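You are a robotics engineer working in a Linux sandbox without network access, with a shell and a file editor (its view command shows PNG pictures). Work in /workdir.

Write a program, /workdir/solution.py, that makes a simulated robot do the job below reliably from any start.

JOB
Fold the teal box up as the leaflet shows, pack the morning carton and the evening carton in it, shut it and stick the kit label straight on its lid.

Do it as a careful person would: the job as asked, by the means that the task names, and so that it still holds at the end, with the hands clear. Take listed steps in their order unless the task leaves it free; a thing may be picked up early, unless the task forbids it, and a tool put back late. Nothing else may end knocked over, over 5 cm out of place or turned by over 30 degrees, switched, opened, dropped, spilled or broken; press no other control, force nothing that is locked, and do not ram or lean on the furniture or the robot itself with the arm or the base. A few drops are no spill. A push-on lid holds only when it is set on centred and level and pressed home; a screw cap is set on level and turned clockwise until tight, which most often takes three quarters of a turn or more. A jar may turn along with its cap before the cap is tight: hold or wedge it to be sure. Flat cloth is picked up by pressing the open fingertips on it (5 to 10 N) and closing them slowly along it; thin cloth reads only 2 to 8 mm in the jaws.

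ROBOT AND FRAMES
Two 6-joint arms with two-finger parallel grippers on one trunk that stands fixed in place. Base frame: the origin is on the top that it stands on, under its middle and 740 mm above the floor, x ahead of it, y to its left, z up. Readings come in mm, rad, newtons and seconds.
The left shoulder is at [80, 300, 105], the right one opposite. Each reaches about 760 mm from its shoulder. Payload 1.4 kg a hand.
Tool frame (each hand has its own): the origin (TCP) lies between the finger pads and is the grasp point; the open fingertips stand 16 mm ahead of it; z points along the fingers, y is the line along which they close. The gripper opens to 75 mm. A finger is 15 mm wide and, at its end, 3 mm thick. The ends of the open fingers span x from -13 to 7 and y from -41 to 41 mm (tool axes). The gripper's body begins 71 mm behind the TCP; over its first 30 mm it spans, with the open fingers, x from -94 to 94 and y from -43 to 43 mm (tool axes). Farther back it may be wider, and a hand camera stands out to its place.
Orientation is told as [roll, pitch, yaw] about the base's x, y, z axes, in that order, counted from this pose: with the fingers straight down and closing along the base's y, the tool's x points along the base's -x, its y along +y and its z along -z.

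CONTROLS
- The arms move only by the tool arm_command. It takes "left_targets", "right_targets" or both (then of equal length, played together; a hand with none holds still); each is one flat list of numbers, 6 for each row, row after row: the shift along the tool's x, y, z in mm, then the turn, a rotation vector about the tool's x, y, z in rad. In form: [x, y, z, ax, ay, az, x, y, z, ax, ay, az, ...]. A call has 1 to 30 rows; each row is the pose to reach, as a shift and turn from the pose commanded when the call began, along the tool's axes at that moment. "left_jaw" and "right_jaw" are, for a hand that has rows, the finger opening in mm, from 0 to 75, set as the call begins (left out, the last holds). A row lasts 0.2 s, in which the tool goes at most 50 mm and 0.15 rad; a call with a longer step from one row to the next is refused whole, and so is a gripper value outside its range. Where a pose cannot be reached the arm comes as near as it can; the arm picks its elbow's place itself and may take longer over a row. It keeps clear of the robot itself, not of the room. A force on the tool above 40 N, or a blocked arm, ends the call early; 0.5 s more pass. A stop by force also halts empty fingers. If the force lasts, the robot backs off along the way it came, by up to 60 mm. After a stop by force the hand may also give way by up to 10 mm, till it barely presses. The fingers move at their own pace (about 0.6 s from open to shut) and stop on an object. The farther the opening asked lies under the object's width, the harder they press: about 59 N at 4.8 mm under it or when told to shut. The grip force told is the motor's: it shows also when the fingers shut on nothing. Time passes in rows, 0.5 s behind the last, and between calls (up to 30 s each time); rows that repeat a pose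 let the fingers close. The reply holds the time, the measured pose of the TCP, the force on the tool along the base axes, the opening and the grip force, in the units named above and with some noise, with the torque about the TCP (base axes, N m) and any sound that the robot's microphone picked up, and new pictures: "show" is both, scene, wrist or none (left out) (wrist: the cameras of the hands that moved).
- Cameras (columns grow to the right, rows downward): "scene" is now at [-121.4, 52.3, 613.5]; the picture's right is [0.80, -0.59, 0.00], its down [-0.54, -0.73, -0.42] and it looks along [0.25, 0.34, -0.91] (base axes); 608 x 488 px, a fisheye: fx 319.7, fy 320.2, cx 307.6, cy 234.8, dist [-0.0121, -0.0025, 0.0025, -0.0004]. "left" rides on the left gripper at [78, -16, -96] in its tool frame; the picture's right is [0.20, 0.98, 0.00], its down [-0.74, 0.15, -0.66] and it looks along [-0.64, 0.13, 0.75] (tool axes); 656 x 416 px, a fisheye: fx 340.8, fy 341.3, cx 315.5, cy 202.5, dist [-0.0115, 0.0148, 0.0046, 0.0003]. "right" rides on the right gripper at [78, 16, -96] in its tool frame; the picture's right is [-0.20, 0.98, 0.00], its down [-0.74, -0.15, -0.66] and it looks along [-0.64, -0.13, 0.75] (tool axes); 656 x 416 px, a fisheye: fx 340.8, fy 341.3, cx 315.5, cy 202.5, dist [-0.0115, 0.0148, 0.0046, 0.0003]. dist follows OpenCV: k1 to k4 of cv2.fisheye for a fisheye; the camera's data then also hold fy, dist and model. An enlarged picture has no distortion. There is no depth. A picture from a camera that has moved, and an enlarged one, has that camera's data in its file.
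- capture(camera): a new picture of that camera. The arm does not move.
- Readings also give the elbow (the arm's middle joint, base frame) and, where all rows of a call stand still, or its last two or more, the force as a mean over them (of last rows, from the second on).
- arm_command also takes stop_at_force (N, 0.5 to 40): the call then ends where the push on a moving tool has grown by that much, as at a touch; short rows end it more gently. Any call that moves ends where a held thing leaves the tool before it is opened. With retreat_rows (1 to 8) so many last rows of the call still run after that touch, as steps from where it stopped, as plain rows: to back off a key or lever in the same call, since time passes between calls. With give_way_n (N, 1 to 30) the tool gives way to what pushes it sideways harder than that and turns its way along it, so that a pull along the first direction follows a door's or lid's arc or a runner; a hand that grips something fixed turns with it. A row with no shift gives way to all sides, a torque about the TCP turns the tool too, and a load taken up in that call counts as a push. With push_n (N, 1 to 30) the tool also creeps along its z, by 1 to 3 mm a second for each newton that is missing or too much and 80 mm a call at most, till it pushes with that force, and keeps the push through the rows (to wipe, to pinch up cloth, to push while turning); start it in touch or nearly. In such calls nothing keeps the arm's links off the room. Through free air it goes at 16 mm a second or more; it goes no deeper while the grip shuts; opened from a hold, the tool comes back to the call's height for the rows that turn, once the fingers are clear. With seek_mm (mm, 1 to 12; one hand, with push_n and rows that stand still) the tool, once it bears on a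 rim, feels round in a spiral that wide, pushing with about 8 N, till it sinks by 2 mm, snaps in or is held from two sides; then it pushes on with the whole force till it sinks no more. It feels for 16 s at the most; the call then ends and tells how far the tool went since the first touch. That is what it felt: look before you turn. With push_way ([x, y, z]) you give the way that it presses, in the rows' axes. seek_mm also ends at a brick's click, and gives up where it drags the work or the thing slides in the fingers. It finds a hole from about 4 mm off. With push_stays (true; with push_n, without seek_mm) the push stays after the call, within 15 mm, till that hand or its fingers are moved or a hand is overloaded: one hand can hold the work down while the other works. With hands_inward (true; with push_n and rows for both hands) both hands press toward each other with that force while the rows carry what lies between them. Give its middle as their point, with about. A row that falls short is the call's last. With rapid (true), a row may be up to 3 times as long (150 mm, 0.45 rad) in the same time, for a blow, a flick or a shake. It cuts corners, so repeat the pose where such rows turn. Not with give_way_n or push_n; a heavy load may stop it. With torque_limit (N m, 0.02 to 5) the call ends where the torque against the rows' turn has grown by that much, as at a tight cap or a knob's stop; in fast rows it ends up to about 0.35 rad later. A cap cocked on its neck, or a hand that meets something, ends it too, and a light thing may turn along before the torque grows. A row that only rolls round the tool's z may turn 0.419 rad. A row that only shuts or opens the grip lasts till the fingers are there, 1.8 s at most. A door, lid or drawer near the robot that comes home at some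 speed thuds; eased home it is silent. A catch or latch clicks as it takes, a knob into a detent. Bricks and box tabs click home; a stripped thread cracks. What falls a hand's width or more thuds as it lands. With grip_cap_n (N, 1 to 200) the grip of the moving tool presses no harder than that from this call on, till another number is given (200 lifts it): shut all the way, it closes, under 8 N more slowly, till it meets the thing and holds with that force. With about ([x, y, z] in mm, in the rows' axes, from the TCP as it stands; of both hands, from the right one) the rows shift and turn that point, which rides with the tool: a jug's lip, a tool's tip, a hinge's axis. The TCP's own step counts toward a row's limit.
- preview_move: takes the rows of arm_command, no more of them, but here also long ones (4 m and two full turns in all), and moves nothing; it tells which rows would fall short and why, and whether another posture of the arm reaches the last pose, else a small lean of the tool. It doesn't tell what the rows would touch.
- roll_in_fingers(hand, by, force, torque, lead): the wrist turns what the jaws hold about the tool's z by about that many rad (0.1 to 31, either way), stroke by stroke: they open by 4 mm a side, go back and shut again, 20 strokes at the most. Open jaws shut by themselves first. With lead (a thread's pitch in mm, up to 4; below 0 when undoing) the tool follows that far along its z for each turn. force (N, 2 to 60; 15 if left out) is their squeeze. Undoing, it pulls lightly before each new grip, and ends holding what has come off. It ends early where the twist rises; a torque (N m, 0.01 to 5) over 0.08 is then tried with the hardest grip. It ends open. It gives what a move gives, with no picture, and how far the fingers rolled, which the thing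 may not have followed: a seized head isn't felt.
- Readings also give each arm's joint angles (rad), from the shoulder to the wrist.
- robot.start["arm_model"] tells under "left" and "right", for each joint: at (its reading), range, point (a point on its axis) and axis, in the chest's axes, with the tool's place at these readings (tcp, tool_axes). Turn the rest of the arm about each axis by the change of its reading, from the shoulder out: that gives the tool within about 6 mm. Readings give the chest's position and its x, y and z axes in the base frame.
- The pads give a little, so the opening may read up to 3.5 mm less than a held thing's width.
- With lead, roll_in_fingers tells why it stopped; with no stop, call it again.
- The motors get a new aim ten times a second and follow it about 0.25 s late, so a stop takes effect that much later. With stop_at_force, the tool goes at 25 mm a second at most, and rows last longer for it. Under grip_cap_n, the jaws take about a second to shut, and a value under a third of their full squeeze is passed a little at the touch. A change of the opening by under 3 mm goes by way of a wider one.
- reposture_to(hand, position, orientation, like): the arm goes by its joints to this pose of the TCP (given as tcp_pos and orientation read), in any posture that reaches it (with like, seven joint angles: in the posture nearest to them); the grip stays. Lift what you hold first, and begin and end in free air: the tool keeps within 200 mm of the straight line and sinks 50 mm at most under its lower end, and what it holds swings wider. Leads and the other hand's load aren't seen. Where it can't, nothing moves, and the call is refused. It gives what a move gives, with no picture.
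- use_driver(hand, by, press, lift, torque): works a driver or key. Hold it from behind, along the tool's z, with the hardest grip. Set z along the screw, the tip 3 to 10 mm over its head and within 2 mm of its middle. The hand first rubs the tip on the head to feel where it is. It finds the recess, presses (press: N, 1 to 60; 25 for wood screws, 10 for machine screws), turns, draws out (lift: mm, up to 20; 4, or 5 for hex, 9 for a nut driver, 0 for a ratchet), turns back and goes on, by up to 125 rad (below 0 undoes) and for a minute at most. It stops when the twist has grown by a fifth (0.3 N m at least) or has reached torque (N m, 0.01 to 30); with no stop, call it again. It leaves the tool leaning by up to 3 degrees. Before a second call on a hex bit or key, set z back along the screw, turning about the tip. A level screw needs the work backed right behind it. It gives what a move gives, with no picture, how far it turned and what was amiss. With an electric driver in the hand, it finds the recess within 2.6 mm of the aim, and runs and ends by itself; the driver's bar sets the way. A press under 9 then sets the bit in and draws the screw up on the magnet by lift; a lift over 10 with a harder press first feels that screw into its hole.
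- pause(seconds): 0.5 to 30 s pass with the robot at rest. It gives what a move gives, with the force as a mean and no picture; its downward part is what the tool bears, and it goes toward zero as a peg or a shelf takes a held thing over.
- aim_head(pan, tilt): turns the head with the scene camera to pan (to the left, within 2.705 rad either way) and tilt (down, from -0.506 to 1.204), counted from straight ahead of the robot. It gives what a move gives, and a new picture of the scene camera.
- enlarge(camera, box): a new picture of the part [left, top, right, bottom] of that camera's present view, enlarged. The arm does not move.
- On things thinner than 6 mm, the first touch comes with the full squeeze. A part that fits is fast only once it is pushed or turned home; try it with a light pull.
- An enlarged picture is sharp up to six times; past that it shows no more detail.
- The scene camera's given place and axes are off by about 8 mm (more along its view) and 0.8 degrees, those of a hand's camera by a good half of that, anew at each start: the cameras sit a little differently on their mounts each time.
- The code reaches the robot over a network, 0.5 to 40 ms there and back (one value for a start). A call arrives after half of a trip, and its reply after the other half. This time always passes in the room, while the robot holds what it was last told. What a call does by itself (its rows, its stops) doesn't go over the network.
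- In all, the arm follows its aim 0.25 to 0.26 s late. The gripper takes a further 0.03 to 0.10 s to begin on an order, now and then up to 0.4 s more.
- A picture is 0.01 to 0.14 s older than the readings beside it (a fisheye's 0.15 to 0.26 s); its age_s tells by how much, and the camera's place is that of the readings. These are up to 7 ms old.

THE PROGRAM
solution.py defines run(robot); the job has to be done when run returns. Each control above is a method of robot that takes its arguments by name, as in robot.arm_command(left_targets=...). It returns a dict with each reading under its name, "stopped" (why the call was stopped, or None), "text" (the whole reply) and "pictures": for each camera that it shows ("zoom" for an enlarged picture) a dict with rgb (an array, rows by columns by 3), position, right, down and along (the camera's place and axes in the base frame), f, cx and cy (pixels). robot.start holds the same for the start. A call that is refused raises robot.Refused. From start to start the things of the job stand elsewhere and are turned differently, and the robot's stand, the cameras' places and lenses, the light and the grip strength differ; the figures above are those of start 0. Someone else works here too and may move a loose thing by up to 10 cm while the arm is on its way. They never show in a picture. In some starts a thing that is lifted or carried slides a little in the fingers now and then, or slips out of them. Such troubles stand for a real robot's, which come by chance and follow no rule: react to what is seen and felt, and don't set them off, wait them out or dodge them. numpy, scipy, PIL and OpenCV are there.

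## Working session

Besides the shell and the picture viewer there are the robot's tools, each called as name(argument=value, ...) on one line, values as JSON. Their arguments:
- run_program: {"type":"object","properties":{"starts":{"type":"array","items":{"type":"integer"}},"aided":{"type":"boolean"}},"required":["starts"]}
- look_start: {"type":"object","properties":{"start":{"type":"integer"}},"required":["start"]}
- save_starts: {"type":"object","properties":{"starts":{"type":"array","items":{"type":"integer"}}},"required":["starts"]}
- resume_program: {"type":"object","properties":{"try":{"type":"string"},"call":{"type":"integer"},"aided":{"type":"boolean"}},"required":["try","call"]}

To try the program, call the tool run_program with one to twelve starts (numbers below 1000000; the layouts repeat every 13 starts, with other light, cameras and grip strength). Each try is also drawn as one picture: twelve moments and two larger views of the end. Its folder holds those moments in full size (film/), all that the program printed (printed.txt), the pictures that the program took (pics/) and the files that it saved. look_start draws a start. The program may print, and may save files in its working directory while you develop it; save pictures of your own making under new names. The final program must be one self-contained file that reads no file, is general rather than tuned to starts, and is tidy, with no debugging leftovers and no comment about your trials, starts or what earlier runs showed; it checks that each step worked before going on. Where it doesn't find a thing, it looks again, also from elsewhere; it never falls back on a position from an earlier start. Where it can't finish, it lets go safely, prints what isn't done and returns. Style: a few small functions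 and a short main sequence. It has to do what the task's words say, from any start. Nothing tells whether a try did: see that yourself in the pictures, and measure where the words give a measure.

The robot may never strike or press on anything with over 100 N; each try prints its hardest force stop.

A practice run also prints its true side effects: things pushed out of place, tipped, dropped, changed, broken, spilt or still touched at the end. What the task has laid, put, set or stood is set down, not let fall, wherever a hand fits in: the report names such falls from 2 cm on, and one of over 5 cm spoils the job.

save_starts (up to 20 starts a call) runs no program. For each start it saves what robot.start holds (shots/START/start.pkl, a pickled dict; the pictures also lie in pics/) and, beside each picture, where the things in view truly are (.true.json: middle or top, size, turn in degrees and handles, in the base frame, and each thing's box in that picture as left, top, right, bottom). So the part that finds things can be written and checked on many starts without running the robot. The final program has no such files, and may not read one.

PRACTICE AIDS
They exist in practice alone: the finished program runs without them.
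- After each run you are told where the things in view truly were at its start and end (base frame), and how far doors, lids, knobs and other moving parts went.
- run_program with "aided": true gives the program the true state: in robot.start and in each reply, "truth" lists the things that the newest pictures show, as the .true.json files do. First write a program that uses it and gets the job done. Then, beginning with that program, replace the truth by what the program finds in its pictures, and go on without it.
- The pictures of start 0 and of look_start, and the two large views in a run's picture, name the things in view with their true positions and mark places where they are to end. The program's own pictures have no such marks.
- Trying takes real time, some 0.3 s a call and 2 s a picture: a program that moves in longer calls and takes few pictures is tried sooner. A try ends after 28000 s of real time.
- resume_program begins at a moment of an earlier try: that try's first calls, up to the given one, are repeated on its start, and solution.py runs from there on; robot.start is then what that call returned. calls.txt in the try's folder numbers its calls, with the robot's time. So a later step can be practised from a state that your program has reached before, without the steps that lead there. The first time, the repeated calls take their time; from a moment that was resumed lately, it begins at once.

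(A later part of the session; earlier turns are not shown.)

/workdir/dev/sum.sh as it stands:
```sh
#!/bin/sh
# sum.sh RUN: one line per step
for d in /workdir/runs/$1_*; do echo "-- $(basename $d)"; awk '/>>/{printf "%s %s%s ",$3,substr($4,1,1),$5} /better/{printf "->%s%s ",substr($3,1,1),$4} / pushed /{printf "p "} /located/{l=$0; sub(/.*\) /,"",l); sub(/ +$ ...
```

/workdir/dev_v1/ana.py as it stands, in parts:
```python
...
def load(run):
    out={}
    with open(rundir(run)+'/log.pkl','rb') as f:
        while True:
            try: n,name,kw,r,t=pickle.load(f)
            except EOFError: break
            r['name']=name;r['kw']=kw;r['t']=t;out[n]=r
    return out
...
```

```bash
cd /workdir/dev; sh sum.sh 075 | cut -c1-900
```

```text
-- 075_start0
@100; p p p p p @128; lift_lid l15 B12/12 @141; bend_back l15 B47/48 @157; p bend_front l15 B42/44 F55/55 @176; raise_back r15 B78/78 F55/55 @192; @193; fold_front_ear r7 ->r15 B74/74 rFE90/85 @212; fold_back_ear r14 B67/67 rBE88/87 @222; fold_front_ear l10 B68/69 lFE89/90 @242; fold_back_ear l12 B65/66 lBE86/87 @252; raise_side l7 ->l15 B67/67 lO47/46 @264; close_first_side l-1 ->l14 
TROUBLE the back wall does not stand upright ['close_first_side', 'prop_walls']
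close_first_side l-3 ->l10 B88/89 lO100/90 @348; @349; raise_side r-1 ->r12 B88/89 rO48/87 @361; close_second_side r13 B89/89 rO89/90 @382; @383; 
TROUBLE not to be seen: morning ['pack', 'approach', 'search']
TROUBLE not to be seen: morning ['pack', 'approach', 'search']
TROUBLE not to be seen: morning ['pack', 'approach', 'search']
TROUBLE not to be seen: morning ['pack', 'approach', 'search']
END
-- 075_start1
@86; p p p p p p p @123; lift_lid r15 B10/11 @136; bend_back l15 B44/45 @152; bend_front l15 B39/40 F54/54 @166; raise_back l15 B78/78 F54/54 @182; @183; fold_front_ear r-25 ->r14 B75/75 rFE91/91 @202; fold_back_ear r12 B68/68 rBE89/89 @212; fold_front_ear l15 B69/68 lFE89/87 @232; fold_back_ear l-16 ->l14 B69/69 lBE86/85 @244; raise_side l-51 ->l-15 
TROUBLE stopped in row 3 (left hand): the force on the tool passed its limit at 40 N (the readings are from after the stop); the commanded pose is now the measured one ['
[253] while letting go: stopped in row 6 (right hand): the arm was blocked (hand on something outside); the commanded pose is now the measured one   <253:stopped in row 6
raise_side l-37 ->l-0 B70/70 lO46/46 @289; close_first_side l-219 ->l-2 B89/89 lO90/90 @338; @339; raise_side r-42 ->r13 B89/89 rO48/88 @369; close_second_side r-1 ->r14 B88/89 rO90/90 @390; @391; B105/89 @415; B87/88 @432; fold_wing l-23 ->l11 B86/87 lW94/94 @459; fold_wing r-4 ->r14 B87/88 rW93/94 @480; fold_tuck l7 ->l10 B91/88 tuck47/55 @500; shut_lid l15 B84/84 lid90/99 @532; @533; 
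END
-- 075_start10
@86; p p p p @109; lift_lid l15 B12/12 @122; bend_back r13 B42/42 @138; bend_front l15 B39/40 F54/54 @152; raise_back r14 B79/78 F54/54 @168; @169; fold_front_ear l15 B76/75 lFE91/91 @186; fold_back_ear l-5 ->l14 B68/68 lBE90/86 @198; fold_front_ear r15 B69/69 rFE90/87 @218; fold_back_ear r-20 ->r14 
TROUBLE the right hand is blocked ['fold_ears', 'fold_back_ear', 'fold_ear', 'fold_flap', 'follow', 'move']
fold_back_ear r9 B70/70 rBE87/86 @246; raise_side r-29 ->r14 B70/70 rO47/46 @258; close_first_side r6 ->r14 B88/88 rO95/90 @307; @308; raise_side l-13 ->l14 B88/88 lO47/87 @320; close_second_side l11 B89/88 lO90/90 @337; @338; B89/88 @356; B88/88 @370; fold_wing l5 ->l15 B90/91 lW95/95 @388; fold_wing r15 B90/91 rW90/92 @407; fold_tuck l-25 ->l6 B91/90 tuck80/56 @429; shut_lid r9 
TROUBLE the tuck flap has not gone in ['shut_lid']
fold_tuck r15 
TROUBLE the right hand's grasp missed ['fold_tuck', 'pinch']
fold_tuck r9 
TROUBLE the right hand is blocked ['fold_tuck', 'move']
shut_lid r9 
TROUBLE the tuck flap has not gone in ['shut_lid']
END
-- 075_start11
@86; p p p p p @112; lift_lid r8 
TROUBLE the finger slips off the card's edge ['lift_lid']
p p @141; lift_lid r8 B4/13 @162; lift_lid r8 B15/15 @175; bend_back r9 B49/48 @191; p p p p raise_back l10 B79/79 @229; p 
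[234] poor fit 0.41  
p bend_front l10 
TROUBLE the box does not stay on its back ['bend_front', 'tip_over']
raise_back l15 B80/79 @263; bend_front r9 
TROUBLE the box does not stay on its back ['bend_front', 'tip_over']
raise_back l15 B80/79 @285; p bend_front r10 B69/68 F55/55 @304; @305; fold_front_ear r15 B70/70 rFE92/88 @322; fold_back_ear r-79 ->r11 B68/68 rBE87/86 @335; fold_front_ear l15 B70/70 lFE91/90 @355; fold_back_ear l-82 ->l14 B64/64 lBE88/88 @367; raise_side l-25 ->l15 B73/73 lO47/47 @379; close_first_side l-3 ->l14 
TROUBLE the back wall does not stand upright ['close_first_side', 'prop_walls']
close_first_side l-11 ->l10 B89/90 lO95/90 @458; @459; raise_side r-81 ->r13 B89/90 rO46/86 @471; close_second_side r-80 ->r10 B88/90 rO89/90 @492; @493; B88/90 @511; 
TROUBLE the left hand's grasp missed ['pack', 'pinch']
[522] poor fit 0.35  
TROUBLE the left hand's grasp missed ['pack', 'pinch']
-- 075_start12
@100; p p p p p p p @139; lift_lid l15 B11/12 @152; bend_back l15 B50/50 @168; bend_front r15 B44/45 F55/55 @182; raise_back l5 ->r15 B79/79 F58/57 @210; @211; fold_front_ear l-6 ->l15 B76/76 lFE88/89 @230; fold_back_ear l7 ->l15 B67/67 lBE86/87 @242; fold_front_ear r8 ->r14 B69/68 rFE92/88 @264; fold_back_ear r-5 ->r15 B68/68 rBE89/88 @276; raise_side r1 ->r13 B69/69 rO47/46 @288; close_first_side r-171 ->r4 B90/90 rO90/90 @335; @336; raise_side l-3 ->l14 B90/90 lO48/88 @366; close_second_side l1 ->l10 B91/90 lO89/90 @385; @386; B91/90 @403; B87/88 @417; fold_wing l-5 ->l15 B89/90 lW96/97 @444; fold_wing r15 B89/90 rW91/92 @463; fold_tuck l-28 ->l-9 
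TROUBLE a pose was out of reach ['fold_tuck', 'take_hold', 'grip_side', 'move']
fold_tuck l-17 ->l-7 
TROUBLE a pose was out of reach ['move_box', 'slide', 'take_hold', 'grip_side', 'move']
fold_tuck l-15 ->l-5 
TROUBLE a pose was out of reach ['move_box', 'slide', 'move']
fold_tuck l-15 ->l-12 
TROUBLE a pose was out of reach ['fold_tuck', 'take_hold', 'grip_side', 'move']
END
-- 075_start2
@100; p p p p p p p p @142; lift_lid r15 B12/11 @155; bend_back l11 
TROUBLE stopped in row 5 (right hand): the force on the tool passed its limit at 40 N (the readings are from after the stop); the commanded pose is now the measured one [
bend_back l4 B43/43 @186; bend_front l13 B38/38 F52/53 @200; raise_back l15 B79/78 F52/53 @216; @217; fold_front_ear r-73 ->r8 B74/74 rFE92/90 @236; fold_back_ear r8 ->r15 B69/69 rBE86/86 @248; fold_front_ear l-9 ->l15 B70/70 lFE87/84 @270; fold_back_ear l15 B69/70 lBE87/87 @280; raise_side l-33 ->l-0 
TROUBLE a pose was out of reach ['raise_side', 'take_hold', 'grip_front', 'move']
raise_side l-32 ->l-1 B70/70 lO46/46 @336; close_first_side l-217 ->l5 
TROUBLE the left hand is blocked ['close_first_side', 'seat_tab', 'move']
close_first_side l2 ->l9 
TROUBLE the back wall does not stand upright ['close_first_side', 'prop_walls']
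fold_front_ear r-37 ->r-8 B73/74 rFE90/90 @416; close_first_side l-18 ->l5 
TROUBLE stopped in row 6 (left hand): the arm was blocked; the commanded pose is now the measured one ['close_first_side', 'seat_tab', 'land', 'move']
[447] poor fit 0.00  
TROUBLE the box does not look as it should []
-- 075_start3
@100; p p p 
TROUBLE the left hand is blocked ['lay_out', 'push_blank', 'move']
p @127; lift_lid l14 B13/12 @140; bend_back l14 B48/49 @156; bend_front r13 
TROUBLE the box does not stay on its back ['bend_front', 'tip_over']
bend_back l14 B48/49 @178; p bend_front r15 B42/43 F54/54 @197; raise_back r15 B78/78 F54/53 @213; @214; fold_front_ear l-24 ->l14 B75/75 lFE88/89 @233; fold_back_ear l5 ->l15 B68/68 lBE86/87 @245; fold_front_ear r11 B69/69 rFE89/85 @265; fold_back_ear r7 ->r15 B68/68 rBE89/88 @277; raise_side r1 ->r11 
TROUBLE the right hand is blocked ['raise_side', 'move']
raise_side r-3 ->r8 B70/70 rO47/46 @316; close_first_side r-9 ->r5 
TROUBLE the right hand is blocked ['close_first_side', 'seat_tab', 'leave', 'move']
B87/86 F67/82 rO89/90 rT90/83 rI90/96 rFE81/90 rBE89/89 lFE88/86 lBE105/85 @363; raise_side l6 ->l15 B86/86 F68/82 lO46/87 @381; close_second_side l2 ->l14 B85/86 F85/83 lO90/90 @402; @403; B105/86 @427; B86/86 @441; fold_wing l4 ->l15 B87/88 lW94/94 @468; fold_wing r15 
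TROUBLE the right hand is blocked ['fold_wing', 'fold_flap', 'follow', 'move']
fold_wing r9 B87/88 rW90/90 @502; fold_tuck r-0 ->r9 B91/88 tuck47/58 @515; shut_lid l9 
TROUBLE the left hand is stuck ['shut_lid', 'draw_lid', 'follow']
-- 075_start4
@86; p p @99; lift_lid r15 B11/11 @116; bend_back r15 B49/48 @132; p p raise_back l15 B79/79 @158; p 
[163] poor fit 0.30  
p p p 
[181] poor fit 0.38  
TROUBLE the box does not look as it should ['lay_out', 'push_blank', 'locate']
[184] poor fit 0.46  
p 
[191] poor fit 0.42  
p 
[198] poor fit 0.58  
p p p bend_front l11 
[221] poor fit 0.25  
TROUBLE the box does not look as it should ['bend_front', 'tip_over', 'locate']
[224] poor fit 0.10  
TROUBLE the box does not look as it should []
[227] poor fit 0.10  
TROUBLE the box does not look as it should []
[230] poor fit 0.10  
TROUBLE the box does not look as it should []
[233] poor fit 0.10  
TROUBLE the box does not look as it should []
-- 075_start5
@100; p p p p p p @134; lift_lid l15 B13/13 @147; bend_back l15 B50/50 @163; bend_front r15 
TROUBLE the box does not stay on its back ['bend_front', 'tip_over']
bend_back l15 B50/50 @185; p bend_front r14 B43/45 F55/55 @204; raise_back l12 B78/78 F55/55 @220; @221; fold_front_ear l-8 ->l15 B74/74 lFE90/90 @240; fold_back_ear l10 B66/66 lBE87/87 @250; fold_front_ear r15 B67/67 rFE92/86 @270; fold_back_ear r15 B68/68 rBE87/86 @280; raise_side r5 ->r12 B68/69 rO47/46 @292; close_first_side r-24 ->r9 B88/88 rO90/90 @336; @337; raise_side l-22 ->l14 B88/88 lO47/87 @367; close_second_side l14 B88/88 lO90/90 @387; @388; B89/88 @407; B89/88 @421; fold_wing l2 ->l14 B89/90 lW95/94 @448; fold_wing r15 B89/90 rW89/90 @467; fold_tuck r-17 ->l-1 B91/90 tuck80/52 @489; shut_lid r0 ->l15 B85/84 lid90/99 @523; @524; 
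TROUBLE the hand's camera does not find the label ['take_label', 'approach']
TROUBLE the hand's camera does not find the label ['take_label', 'approach']
TROUBLE the hand's camera does not find the label ['take_label', 'approach']
TROUBLE the hand's camera does not find the label ['take_label', 'approach']
END
-- 075_start6
@86; p 
TROUBLE a pose was out of reach ['lay_out', 'push_blank', 'travel']
p p p @112; lift_lid r15 
TROUBLE the finger slips off the card's edge ['lift_lid']
p @136; lift_lid r10 B11/12 @149; bend_back r6 B52/50 @165; p p raise_back l13 B79/78 @193; p p bend_front l13 
TROUBLE the box does not stay on its back ['bend_front', 'tip_over']
p p p p p p p bend_front l5 B63/62 F54/55 @258; raise_back l-22 ->l14 B80/79 F56/57 @286; @287; fold_front_ear r-1 ->r15 B76/75 rFE92/89 @306; fold_back_ear r10 B68/67 rBE88/88 @316; fold_front_ear l15 B70/69 lFE86/86 @336; fold_back_ear l15 B68/67 lBE88/88 @346; raise_side l13 B69/68 lO47/47 @356; close_first_side l2 ->l15 B87/87 lO90/90 @400; @401; raise_side r11 B87/87 rO47/86 @411; close_second_side r11 B86/87 rO90/90 @430; @431; 
[446] poor fit 0.54  
TROUBLE the left hand is blocked ['pack', 'move']
[455] poor fit 0.16  
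TROUBLE not to be seen: morning ['pack', 'approach', 'search']
TROUBLE not to be seen: morning ['pack', 'approach', 'search']
-- 075_start7
@86; p p p p p p p p p @134; lift_lid l15 B13/12 @147; bend_back l15 B49/50 @163; bend_front r15 B42/44 F55/55 @177; raise_back l-20 ->r14 B79/79 F57/56 @205; @206; fold_front_ear l-5 ->l15 B75/75 lFE88/89 @225; fold_back_ear l9 B66/66 lBE86/86 @235; fold_front_ear r15 B69/68 rFE93/86 @255; fold_back_ear r15 B68/68 rBE88/88 @265; raise_side r13 B68/69 rO46/46 @275; close_first_side r-0 ->r11 B87/87 rO90/90 @319; @320; raise_side l-10 ->l14 B86/87 lO48/87 @332; close_second_side l6 ->l14 B87/87 lO89/90 @353; @354; B87/87 @372; B86/86 @386; fold_wing l6 ->l15 B87/88 lW94/95 @404; fold_wing r15 B87/88 rW92/93 @423; fold_tuck l-10 ->l14 B91/88 tuck40/56 @445; fold_tuck l-22 ->l-1 
TROUBLE a pose was out of reach ['move_box', 'slide', 'move']
shut_lid r-4 ->r15 
TROUBLE the tuck flap has not gone in ['shut_lid']
shut_lid l15 
TROUBLE the tuck flap has not gone in ['shut_lid']
shut_lid l9 
TROUBLE the tuck flap has not gone in ['shut_lid']
END
-- 075_start9
@100; 
TROUBLE stopped in row 7 (right hand): the force on the tool passed its limit at 40 N (the readings are from after the stop); the commanded pose is now the measured one [
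[106] tight route 8 [52.  31.5] l:(-537.0 -11.6 211.6) e(0.7 0.5 -1.8) F(0.3 0.5 0.8) w75.0  box[137,-119,2]70/0 
p p p p p p p p @151; lift_lid r15 B11/11 @164; bend_back r15 B50/50 @180; bend_front l13 
TROUBLE the box does not stay on its back ['bend_front', 'tip_over']
bend_back r15 B52/51 @202; p bend_front l12 B44/45 F54/54 @221; raise_back l15 B79/79 F54/54 @237; @238; fold_front_ear r-17 ->r11 B75/75 rFE92/91 @257; fold_back_ear r13 B66/65 rBE88/88 @267; fold_front_ear l8 ->l14 B68/67 lFE89/88 @289; fold_back_ear l-50 ->l13 B68/68 lBE87/86 @301; raise_side l-34 ->l-19 
TROUBLE stopped in row 5 (left hand): the force on the tool passed its limit at 50 N (the readings are from after the stop); the commanded pose is now the measured one ['
raise_side l-38 ->l-16 
TROUBLE a pose was out of reach ['move_box', 'slide', 'take_hold', 'grip_front', 'move']
raise_side l-38 ->l-20 
TROUBLE a pose was out of reach ['move_box', 'slide', 'take_hold', 'grip_front', 'move']
raise_side l-38 ->l-2 
TROUBLE a pose was out of reach ['move_box', 'slide', 'take_hold', 'grip_front', 'move']
```

```bash
cd /workdir
cd runs; for s in 3 5 9 11 6 0 12; do echo "-- $s"; grep -A1 "tipped" 075_start$s/out.txt | grep -v '^--' | sed 's/ F(.*w[0-9.]* / /' | cut -c1-130; done; echo; grep -A3 -E "^\[15[7-9]\]" 075_start4/out.txt | cut -c1-170 | head -12
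```

```text
-- 3
[158] tipped r:(33.6 146.0 16.7) e(-1.6 -0.4 4.4)  box[198,110,12]-81/12 B20
[161] located q0.99 B(198.6 107.8 -80.2) err(-0.4 0.0 -0.4) B31/32 B-1 
[185] tipped r:(36.5 145.2 13.0) e(1.3 -1.1 0.8)  box[233,155,37]-92/42 B45
[188] located q0.84 B(221.2 152.9 -91.3) err(0.2 -15.3 0.4) B44/44 B-45 
-- 5
[165] tipped r:(35.3 145.9 15.9) e(0.1 -0.5 3.7)  box[182,88,12]-87/12 B18
[168] located q0.99 B(185.5 83.1 -87.9) err(-0.4 0.5 -0.3) B30/31 B-0 
[192] tipped r:(35.9 145.0 12.3) e(0.7 -1.4 0.0)  box[230,91,37]-92/43 B46
[195] located q0.81 B(222.0 85.3 -92.3) err(0.6 -16.1 0.3) B45/46 B-46 
-- 9
[182] tipped l:(34.5 147.2 17.3) e(-0.7 0.8 5.1)  box[201,-142,12]-89/11 B19
[185] located q0.98 B(200.3 -140.5 -89.1) err(0.1 -0.6 -0.4) B31/32 B-0 
[209] tipped l:(36.3 145.7 14.3) e(1.1 -0.7 2.1)  box[237,-142,38]-86/44 B47
[212] located q0.84 B(222.8 -142.0 -86.2) err(0.6 -17.2 -0.5) B47/47 B-48 
-- 11
[243] tipped l:(34.9 136.8 46.4) e(-0.3 -2.2 2.0)  box[192,13,20]-68/21 B45 lBE7 lid-2
[246] located q0.99 B(181.3 14.2 -67.3) err(1.5 0.1 0.1) B60/55 B-0 
[265] tipped r:(35.0 135.6 46.2) e(-0.2 -3.4 1.8)  box[195,16,21]-67/21 B47 lBE4
[268] located q0.99 B(185.7 14.3 -67.3) err(1.5 0.4 0.0) B60/56 B-0 
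[292] tipped r:(35.1 140.4 46.6) e(-0.1 1.5 2.2)  box[235,-26,43]-68/53 B70
[295] located q0.85 B(207.0 -33.5 -67.2) err(2.0 -22.6 0.1) B69/70 B-56 
-- 6
[205] tipped l:(34.0 137.4 47.0) e(-1.2 -1.6 2.6)  box[180,-123,12]-99/11 B37
[208] located q0.98 B(195.7 -120.8 -98.1) err(0.7 -0.0 0.2) B58/57 B-0 
[246] tipped l:(35.2 138.2 44.2) e(-0.0 -0.7 -0.2)  box[203,-78,37]-97/43 B62
[249] located q0.80 B(200.1 -75.7 -96.5) err(0.4 -14.2 -0.2) B61/62 B-43 
-- 0
[164] tipped l:(34.5 145.5 11.8) e(-0.7 -0.8 -0.4)  box[261,143,39]-90/46 B45
[167] located q0.80 B(245.3 139.9 -89.6) err(1.1 -14.9 0.4) B45/45 B-45 
-- 12
[170] tipped r:(36.5 145.4 12.2) e(1.3 -1.0 -0.0)  box[213,109,40]-100/47 B46
[173] located q0.84 B(186.3 109.3 -100.4) err(-0.1 -16.3 -0.2) B46/46 B-47 

[157] located q0.95 B(198.1 -90.7 -76.3) err(-0.5 -0.5 0.0) B79/79 
=== call 158 t=312 real=561 fold_walls
[158] goal [175.8 -93.9 -88.8] 15 now -9  
[160] pushed 8 [ 182.7 -100.9  -87.6] r:(189.2 26.5 13.9) e(-12.8 31.9 12.1) F(-0.5 -5.9 2.7) w0.1  box[143,-89,10]-70/9 B14 lid132 rO2 rW9
[163] poor fit 0.30  
[165] located q0.67 B(120.5 -100.4 -72.7) err(0.1 -0.1 0.6) B98/39 
```

```bash
cd /workdir/runs; for s in 0 1 2 3 5 6 7 10 11 12; do echo -n "$s: "; awk '/landed/{match($0,/ B[0-9]+/);b=substr($0,RSTART+1,RLENGTH-1);split($0,a,"[()]");split(a[2],p," ");printf "L%s y%s %s, ",$3,p[2],b} /wedged/{match($0,/ B[0-9]+/);b=substr($0,RSTART+1,RLENGTH-1);split($0,a,"[()]");split(a[2],p," ");printf "=> y%s %s | ",p[2],b}' 075_start$s/out.txt; echo; done; grep -h -A1 "TROUBLE.*hand is blocked" 075_*/out.txt | grep -v '^--' | sed 's/TROUBLE the//' | cut -c1-230
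```

```text
0: L2.0 y29.4 B68, => y5.2 B92 | L2.0 y17.7 B79, => y5.1 B91 | L2.0 y17.8 B76, => y5.7 B89 | 
1: L2.0 y26.6 B71, => y9.0 B89 | 
2: L2.0 y27.0 B71, => y10.4 B88 | L2.0 y22.4 , => y11.2  | L2.0 y15.0 , => y10.2  | L2.0 y22.2 , => y9.5  | 
3: L2.0 y24.6 B74, L3.5 y24.3 B76, => y9.1 B86 | 
5: L2.0 y27.8 B70, => y9.9 B88 | 
6: L2.0 y28.4 B70, => y9.6 B87 | 
7: L2.0 y25.9 B71, => y8.2 B87 | 
10: L2.0 y23.7 B72, L4.2 y27.2 B73, => y8.5 B88 | 
11: L2.0 y26.7 B71, L-0.2 y23.1 B73, => y3.8 B92 | L2.0 y9.7 B84, L6.1 y16.8 B80, => y3.3 B92 | L2.0 y15.1 B77, => y4.1 B90 | 
12: L2.0 y25.6 B71, => y5.7 B90 | 
 right hand is blocked ['fold_ears', 'fold_back_ear', 'fold_ear', 'fold_flap', 'follow', 'move']
[223] then l:(56.5 -50.5 39.2) e(-5.4 1.5 4.3) F(1.1 -0.1 -6.2) w2.5 r:(115.9 37.9 31.6) e(0.6 2.1 -3.2) F(13.3 -5.2 10.3) w0.1  box[268,45,2]-120/0 F90 lBE86 rBE36 rFE87
 right hand is blocked ['fold_tuck', 'move']
[478] then l:(87.6 -4.6 28.4) e(-0.3 0.7 2.4) F(0.2 0.5 -8.5) w8.8 r:(58.7 65.4 153.6) e(3.7 3.9 3.4) F(6.6 -8.4 3.8) w49.6  box[267,-143,2]-108/0 B83 F83 lI96 lT84 lW95 lid-3 rW135 tuck49
 left hand is blocked ['close_first_side', 'seat_tab', 'move']
[365] then l:(64.5 -9.7 69.7) e(-2.2 -1.7 48.4) F(-2.6 2.7 -16.5) w46.6 r:(67.1 9.8 48.7) e(0.5 5.5 6.4) F(-0.7 0.0 -12.7) w0.0  box[254,-190,2]-79/0 F89 lI10 lT84 rBE82 rFE74
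 left hand is blocked ['lay_out', 'push_blank', 'move']
[119] then l:(-167.3 -42.6 0.2) e(-45.8 88.0 -0.8) F(8.3 -14.9 4.6) w0.0 r:(398.9 -354.7 207.8) e(-0.5 -3.0 -1.0) F(-0.5 0.3 0.5) w0.0  box[186,133,2]-60/0 
 right hand is blocked ['raise_side', 'move']
[282] then l:(59.0 -63.4 85.0) e(1.5 -1.6 -3.2) F(0.2 -0.3 1.7) w2.6 r:(200.5 -27.3 9.2) e(9.9 -1.3 -10.4) F(-11.2 -2.0 -9.3) w0.0  box[232,129,28]-107/28 F45 lBE87 rFE85 rT-2
 right hand is blocked ['close_first_side', 'seat_tab', 'leave', 'move']
[356] then l:(65.6 7.9 46.0) e(-0.9 3.5 3.7) F(2.7 -1.7 -9.9) w0.0 r:(64.3 -1.9 86.5) e(-1.1 1.2 3.5) F(-10.9 3.2 -5.4) w0.0  box[255,47,2]-96/0 lBE84 lFE85 rI96 rT83
 right hand is blocked ['fold_wing', 'fold_flap', 'follow', 'move']
[480] then l:(84.0 -4.6 28.9) e(-0.2 0.7 2.9) F(-0.3 4.2 -12.6) w8.7 r:(110.3 35.2 99.7) e(1.8 0.0 -2.3) F(-10.9 2.4 -7.5) w0.1  box[246,36,2]-96/0 F83 lI95 lT86 lW94 rW33
 left hand is blocked ['pack', 'move']
[451] then l:(-35.7 44.0 89.1) e(-21.2 39.0 81.1) F(-3.9 -1.2 -22.0) w43.1 r:(318.6 17.0 213.8) e(-1.7 0.8 5.1) F(0.7 0.9 -2.2) w0.0  box[252,-193,28]-103/32 B84 F85 lI87 lT92 lW-12 lid43 tuck4
```

```bash
cd /workdir/runs; for s in 1 5 7 10; do echo "-- $s"; awk '/>> shut_lid/{n++} n==1' 075_start$s/out.txt | grep -E "rim held|follow|eased|drawn|pressed|located" | head -19 | sed 's/ w[0-9.]* / /; s/l[IT][0-9]* //g; s/r[IT][0-9]* //g; s/follow \[[^]]*\]/f/; s/\.[0-9]//g; s/  */ /g' | grep -v "^\[[0-9]*\] located.* B[0-9/]* $" | cut -c1-135; done
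```

```text
-- 1
[507] rim held r:(80 -12 65) e(-3 -2 1) F(0 -0 -12) box[246,-83,2]-94/0 B88 F83 lW94 rW94 tuck55
[510] f [ 3 -3 -4] l:(-7 3 165) e(-2 2 6) F(-0 -0 -3) box[246,-83,2]-94/0 B91 F83 lW94 lid14 rW94 tuck68
[511] f [2 2 0] l:(-6 -28 141) e(-4 0 6) F(0 0 -2) box[246,-83,2]-94/0 B91 F83 lW94 lid32 rW94 tuck76
[512] f [ 2 -0 -1] l:(-6 -45 118) e(-6 0 8) F(1 0 -1) box[246,-83,2]-94/0 F83 lW94 lid48 rW94 tuck76
[513] f [0 2 1] l:(-5 -58 84) e(-8 -1 5) F(2 0 0) box[246,-83,2]-94/0 F83 lW94 lid67 rW94 tuck74
[515] eased l:(-5 -27 149) e(0 -1 -3) F(0 -0 0) box[246,-83,2]-94/0 B89 F84 lW94 lid39 rW94 tuck55
[516] f [-1 0 1. ] l:(-2 -41 122) e(2 -0 0) F(-0 0 -1) box[246,-83,2]-94/0 F84 lW94 lid47 rW94 tuck71
[517] f [-0 1 1] l:(-2 -38 106) e(3 -2 0) F(-1 4 -3) box[246,-83,2]-94/0 F84 lW94 lid59 rW94 tuck84
[518] f [-1. -2. -0] l:(-2 -41 90) e(4 -0 0) F(-1 3 -1) box[247,-83,2]-94/0 F84 lW94 lid68 rW94 tuck92
[519] f [ 0 -0 -0] l:(-4 -46 67) e(3 0 0) F(-2 4 -3) box[247,-83,2]-94/0 F84 lW94 lid80 rW94 tuck90
[521] drawn l:(-4 -75 75) e(0 -0 -1) F(-0 0 -0) box[247,-83,2]-94/0 F84 lW94 lid80 rW94 tuck90
[523] located q03 B(248 -80 -94) err(0 -0 -0) B85/84 lid75/79 tuck100/90 
[526] pressed l:(12 -33 60) e(2 -0 -2) F(0 -0 -6) box[247,-83,2]-94/0 F84 lid99 rW94 tuck79
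[531] located q05 B(248 -79 -94) err(0 -0 -0) B84/84 lid90/99 
-- 5
[498] rim held r:(81 -12 63) e(-2 -3 -0) F(0 -0 -11) box[238,-102,2]-104/0 B90 F84 lW94 rW90 tuck52
[501] f [ 2 -4 -4] l:(-7 5 164) e(-2 4 5) F(0 -1 -1) box[238,-102,2]-104/0 B91 F84 lW94 lid14 rW90 tuck63
[502] f [ 2 -1 -2] l:(-6 -23 144) e(-3 5 8) F(0 -1 -1) box[238,-102,2]-104/0 B91 F84 lW94 lid26 rW90 tuck81
[503] f [0 2 1] l:(-5 -46 114) e(-5 3 6) F(0 0 -2) box[238,-102,2]-104/0 F84 lW94 lid46 rW90 tuck80
[504] f [-0 2 2] l:(-5 -57 82) e(-5 0 3) F(1 -0 0) box[238,-102,2]-104/0 F84 lW94 lid64 rW90 tuck80
[506] eased l:(-3 -25 150) e(1 0 -1) F(0 -0 0) box[238,-102,2]-104/0 B90 F84 lW94 lid36 rW90 tuck55
[507] f [-0 -0 0. ] l:(-3 -41 124) e(1 -0 1) F(-0 1 -1) box[238,-102,2]-104/0 F84 lW94 lid44 rW90 tuck69
[508] f [-0 0. 0] l:(-3 -36 106) e(2 -0 0) F(-0 3 -2) box[238,-102,2]-104/0 F84 lW94 lid57 rW90 tuck88
[509] f [-0 -2 -1] l:(-2 -41 91) e(3 1 3) F(-0 2 -1) box[238,-102,2]-104/0 F84 lW94 lid66 rW90 tuck91
[510] f [-0 1 1] l:(-3 -47 64) e(3 0 -0) F(-0 3 -1) box[238,-102,2]-104/0 F84 lW94 lid79 rW90 tuck90
[512] drawn l:(-3 -74 72) e(1 -0 -4) F(1 -1 2) box[239,-102,2]-105/0 F84 lW94 lid79 rW90 tuck90
[514] located q01 B(241 -107 -105) err(-0 -0 0) B85/84 lid70/79 tuck100/90 
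[517] pressed l:(11 -30 58) e(1 2 -4) F(0 -0 -7) box[239,-102,2]-105/0 F84 lid99 rW90 tuck79
[522] located q05 B(242 -107 -105) err(-0 -0 0) B85/84 lid90/99 
-- 7
[466] rim held l:(81 -9 66) e(-2 -0 2) F(1 -0 -11) box[243,-107,2]-97/0 B88 F84 lW95 rW93 tuck56
[469] f [ 0 -4 -3] r:(-4 4 163) e(0 3 4) F(1 -2 -0) box[243,-107,2]-97/0 B91 F84 lW95 lid13 rW93 tuck70
[470] f [ 1 -0 -0] r:(-5 -25 142) e(-0 3 5) F(0 -1 -1) box[243,-107,2]-97/0 B91 F84 lW95 lid29 rW93 tuck79
[471] f [0 2 1] r:(-5 -47 114) e(-1 1 3) F(0 -0 -1) box[243,-107,2]-97/0 F84 lW95 lid47 rW93 tuck78
[472] f [-0 3 3] r:(-5 -59 81) e(-1 -1 -1) F(1 0 1) box[243,-107,2]-97/0 F84 lW95 lid65 rW93 tuck80
[474] eased r:(-6 -26 154) e(-1 0 1) F(0 -0 0) box[244,-107,2]-97/0 B88 F84 lW95 lid38 rW93 tuck56
[475] f [ 0 -0 -0] r:(-4 -41 125) e(0 -0 2) F(-0 0 -1) box[244,-107,2]-97/0 B88 F84 lW95 lid44 rW93 tuck72
[476] f [ 1. 0 -0] r:(-4 -37 108) e(-0 -1 3) F(-1 4 -3) box[244,-107,2]-97/0 F84 lW95 lid52 rW93 tuck93
[477] f [ 1. -1 -1] r:(-4 -42 92) e(-1 -0 4) F(-1 3 -2) box[244,-107,2]-97/0 F84 lW95 lid62 rW93 tuck96
[478] f [-7 -1 3] r:(2 -42 61) e(4 4 -2) F(-0 1 -0) box[244,-107,2]-97/0 F84 lW95 lid38 tuck58
[480] drawn r:(-5 -74 75) e(-0 -0 -1) F(-0 0 -1) box[244,-107,2]-97/0 F84 lW95 lid38 rW93 tuck57
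[482] located q00 B(236 -119 -99) err(3 -1 0) B25/84 lid65/-4 tuck100/45 
[485] located q07 B(237 -115 -99) err(-0 -1 0) B25/84 lid63/-4 tuck100/45 lW95/95 rW80/93 
-- 10
[436] rim held l:(81 -13 69) e(-3 -3 6) F(0 -0 -11) box[263,-143,2]-110/0 B90 F83 lW95 rW92 tuck56
[439] f [ 2 -4 -5] r:(-6 5 166) e(-1 4 7) F(1 -2 -0) box[263,-143,2]-110/0 B91 F83 lW95 lid11 rW92 tuck73
[440] f [ 1 1 -0] r:(-6 -27 141) e(-4 2 7) F(0 -0 -2) box[263,-143,2]-110/0 B91 F83 lW95 lid29 rW92 tuck82
[441] f [1 2 0] r:(-6 -47 114) e(-6 -0 5) F(1 -0 -1) box[263,-143,2]-110/0 F83 lW95 lid46 rW92 tuck82
[442] f [0 2 1] r:(-6 -58 83) e(-7 -2 3) F(0 1 -1) box[263,-143,2]-110/0 F83 lW95 lid64 rW92 tuck82
[444] eased r:(-5 -25 151) e(-0 1 -1) F(2 -2 3) box[263,-144,2]-110/0 B87 F83 lW95 lid35 rW92 tuck57
[445] f [ 1 -0. -0] r:(-5 -41 124) e(-0 -0 2) F(-0 0 -1) box[263,-144,2]-110/0 F83 lW95 lid45 rW92 tuck74
[446] f [ 1 0. -0] r:(-5 -36 108) e(-1 -1 3) F(-0 3 -2) box[263,-144,2]-110/0 F83 lW95 lid51 rW92 tuck97
[447] f [0. 0 0] r:(-5 -42 87) e(-2 -0 1) F(-0 3 -2) box[263,-144,2]-110/0 F83 lW95 lid63 rW92 tuck101
[448] f [-8 -4 2] r:(3 -39 62) e(5 5 -2) F(0 0 0) box[263,-144,2]-110/0 F83 lW95 lid36 tuck59
[450] drawn r:(-4 -74 74) e(0 0 -2) F(0 -0 0) box[263,-144,2]-110/0 F83 lW95 lid36 tuck59
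[452] located q04 B(263 -148 -110) err(0 0 0) B16/83 lid62/-3 tuck54/46 
[455] located q03 B(263 -148 -110) err(0 0 0) B20/83 lid60/-3 tuck53/46 lW88/95 rW78/92 
[470] located q08 B(267 -146 -108) err(-0 0 -0) B38/83 lid60/4 tuck53/46 lW92/95 rW90/92 
```

```bash
cd /workdir/runs; F='s/ w[0-9.]* / /; s/[lr][IT][0-9]* //g; s/follow \[[^]]*\]/f/; s/\([0-9]\)\.[0-9]\([^0-9]\)/\1\2/g; s/  */ /g'; for s in 3 6 11; do echo "-- $s"; awk '/pack_carton/{p=1} /shut_box/{p=0} p' 075_start$s/out.txt | grep -v "^===\|then" | head -15 | sed "$F" | cut -c1-120; done; grep -B3 -A1 "is stuck" 075_start3/out.txt | sed "$F" | cut -c1-160; echo; grep -A8 "=== call 524" 075_start5/out.txt | cut -c1-120;  grep -A12 "=== call 533" 075_start1/out.txt | sed "$F" | cut -c1-150
```

```text
-- 3
[407] grasp 21 right 
[410] hand sees morning 0.18 None 
[413] search morning 70.75 [ 154 -209. -129. ] 
[413] grasp 4 left 
[416] hand sees morning 70.76 [ 1. -2. -1.] 
[421] located q0.91 B(243 48 -102) err(-0 1 -0) B105/86 
[422] put l:(-16 2 16) e(-1 -2 8) F(0 1 -5) box[241,51,2]-103/0 B86 F83 rT86
[427] grasp -1 left 
[430] hand sees evening 80.87 [-2. 2. 0.] 
[435] located q0.88 B(242 47 -102) err(-0 0 -0) B86/86 
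[436] put l:(3 33 52) e(-11 28 27) F(-0 -1 -5) box[241,46,11]-103/11 B86 F83 lW-4 lid10 <436:the left forearm leant on s
-- 6
[435] grasp 10 left 
[438] hand sees morning 80.78 [ 8. -58. -3.] 
[438] grasp 10 left 
[441] hand sees morning 80.79 [-1. -1. -0.] 
[446] poor fit 0.54 
[449] located q0.70 B(276 -67 -83) err(0 -1 0) B86/87 
TROUBLE the left hand is blocked ['pack', 'move']
[455] poor fit 0.16 
[457] located q0.64 B(256 -194 -99) err(-0 -0 0) B99/84 
[460] search morning 80.30 [466. 536. 30.] 
[464] search morning 60.28 [654. 360. 0.] 
[468] search morning 20.23 [286. 528. 40.] 
[472] search morning 60.33 [458. 532. 10.] 
[476] search morning 80.31 [ 642. 328. -170.] 
[480] search morning 20.24 [282. 532. 40.] 
-- 11
[497] grasp -12 left 
[500] hand sees morning 80.87 [ 1. -7. 3.] 
[505] located q0.66 B(385 186 -89) err(2 -0 -0) B88/90 
[506] put l:(-3 24 19) e(-3 19 11) F(-0 -1 -3) box[399,185,12]-90/12 B83 F84 lid-6 <506:the left forearm leant on someth
[511] grasp 17 left <507:the left forearm leant on something, up to 4 N>
[514] hand sees evening 80.88 [ 1 -9 10. ] 
[514] grasp 14 left 
[517] hand sees evening 80.90 [-1. -2. -0.] 
TROUBLE the left hand's grasp missed ['pack', 'pinch']
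[522] poor fit 0.35 
[524] located q0.46 B(413 138 -90) err(2 -1 -0) B99/83 
[527] search evening 90.80 [286 175 164. ] 
[527] grasp -12 left 
[530] hand sees evening 80.83 [ 2. 0. -0.] 
TROUBLE the left hand's grasp missed ['pack', 'pinch']
[532] f [ 3 1 -1] l:(-7 -38 109) e(-4 -2 6) F(-1 4 -4) box[236,121,2]-77/0 F83 lW94 lid49 rW90 tuck96
[533] f [ 1 1 -0] l:(-7 -43 88) e(-8 -1 4) F(2 1 0) box[236,121,2]-77/0 F83 lW94 lid61 rW90 tuck101
[534] f [-12 -7 3. ] l:(6 -36 60) e(5 8 -0) F(0 -1 1) box[236,122,2]-77/0 F83 lid35 rW90 tuck60
TROUBLE the left hand is stuck ['shut_lid', 'draw_lid', 'follow']
[534] then l:(6 -36 60) e(5 8 -0) F(0 -1 1) r:(80 -14 66) e(-4 -5 3) F(2 -0 -10) w0 box[236,122,2]-77/0 F83 lid35 rW90 tuck60

=== call 524 t=1239 real=2074 stick_label
[524] grasp 60 16 left [-15.  -32.9 -80. ] 70  
[527] hand sees label 10.53 None  
[530] search label 0.29 [ 94. 336. 110.]  
[534] search label 90.69 [149.2 490.8  98. ]  
[537] grasp 60 16 left [-15.  -32.9 -80. ] 70  
[540] hand sees label 10.54 None  
[543] search label 0.28 [ 94. 336. 110.]  
[547] search label 90.70 [149.2 490.8  98. ]  
=== call 533 t=1256 real=2182 stick_label
[533] grasp 62 16 right [-15. -33. -90.] 75 
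[536] hand sees label 40.47 None 
[539] search label 90.79 [229. 172. 94.] 
[539] grasp 62 16 right [-15. -33. -90.] 75 
[542] hand sees label 30.44 None 
[545] search label 90.79 [229. 172. 94.] 
[545] grasp 62 16 right [-15. -33. -90.] 75 
[548] hand sees label 50.49 [-3. 2. -1.] 
[549] scooped r:(-241 -5 97) e(0 0 -3) F(-0 -0 0) box[247,-83,2]-94/0 B84 F84 lW94 lid99 rW94 tuck80
[553] located q0.84 B(248 -80 -94) err(0 -0 -0) B84/84 
[555] located q0.82 B(248 -80 -94) err(0 -0 -0) B84/84 
[556] label 80.64 [1. 1. 0.] 
```

```bash
cd /workdir/dev; F='s/[lr][IT][0-9]* //g; s/\([0-9]\)\.[0-9]\([^0-9]\)/\1\2/g; s/  */ /g'; grep -A1 "grasp missed" ../runs/075_start11/out.txt | grep then | sed "$F" | cut -c1-60; tail -7 ../runs/075_start1/out.txt | sed "$F" | cut -c1-150; cat > o_.py <<'E'
"""o_.py RUN_START name: when a thing moved"""
import sys,pickle,numpy as np
r,s=sys.argv[1].split('_');last=None
with open(f'/workdir/runs/{int(r):03d}_start{s}/log.pkl','rb') as f:
    while True:
        try: n,name,kw,r,t=pickle.load(f)
        except EOFError: break
        for x in r.get('truth',[]):
            if x['name'].startswith(sys.argv[2]):
                c=np.array([*x['centre'],x.get('yaw',0)])
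                if last is None or np.abs(c-last).max()>4: print(n,c.astype(int).tolist(),end='; ');last=c
print()
E
python3 o_.py 75_0 morning; python3 o_.py 75_11 evening; python3 - <<'E'
import glob,cv2,numpy as np
o=[]
for s,h,k in ((5,'left',-1),(1,'right',-1)):
    f=sorted(glob.glob(f'/workdir/runs/075_start{s}/pics/*{h}.png'))[k];o.append(cv2.resize(cv2.imread(f),None,fx=.75,fy=.75));print(f)
cv2.imwrite('/workdir/dev/pics/m.png',np.hstack(o))
E
```

```text
[519] then l:(-42 -110 19) e(1 -8 14) F(0 0 -6) w0 r:(569 -5
[532] then l:(33 -123 19) e(5 -6 14) F(0 0 -7) w0 r:(523 -70
[555] located q0.82 B(248 -80 -94) err(0 -0 -0) B84/84 
[556] label 80.64 [1. 1. 0.] 
[558] presser 18 (30, -12, 0) 
[560] pinned r:(35 32 64) e(-0 -1 0) F(1 0 0) w0 l:(-7 -2 64) e(0 -2 1) F(0 0 -6) w0 box[247,-83,2]-94/0 B84 F83 lW94 lid98 rW94 tuck80
[562] presser 18 (30, 12, 0) 
[570] label 90.89 [ 2. 0. -2.] 
END
0 [290, -126, 9, 3]; 350 [77, -100, -731, 140]; 
0 [277, 137, 9, 154]; 323 [283, 145, 9, 164]; 519 [286, 154, 8, 165]; 520 [297, 174, 9, 164]; 532 [307, 196, 8, 150]; 
/workdir/runs/075_start5/pics/833_left.png
/workdir/runs/075_start1/pics/606_right.png
```

View /workdir/dev/pics/m.png

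```text
The path /workdir/dev/pics/m.png does not exist. Please provide a valid path.
```

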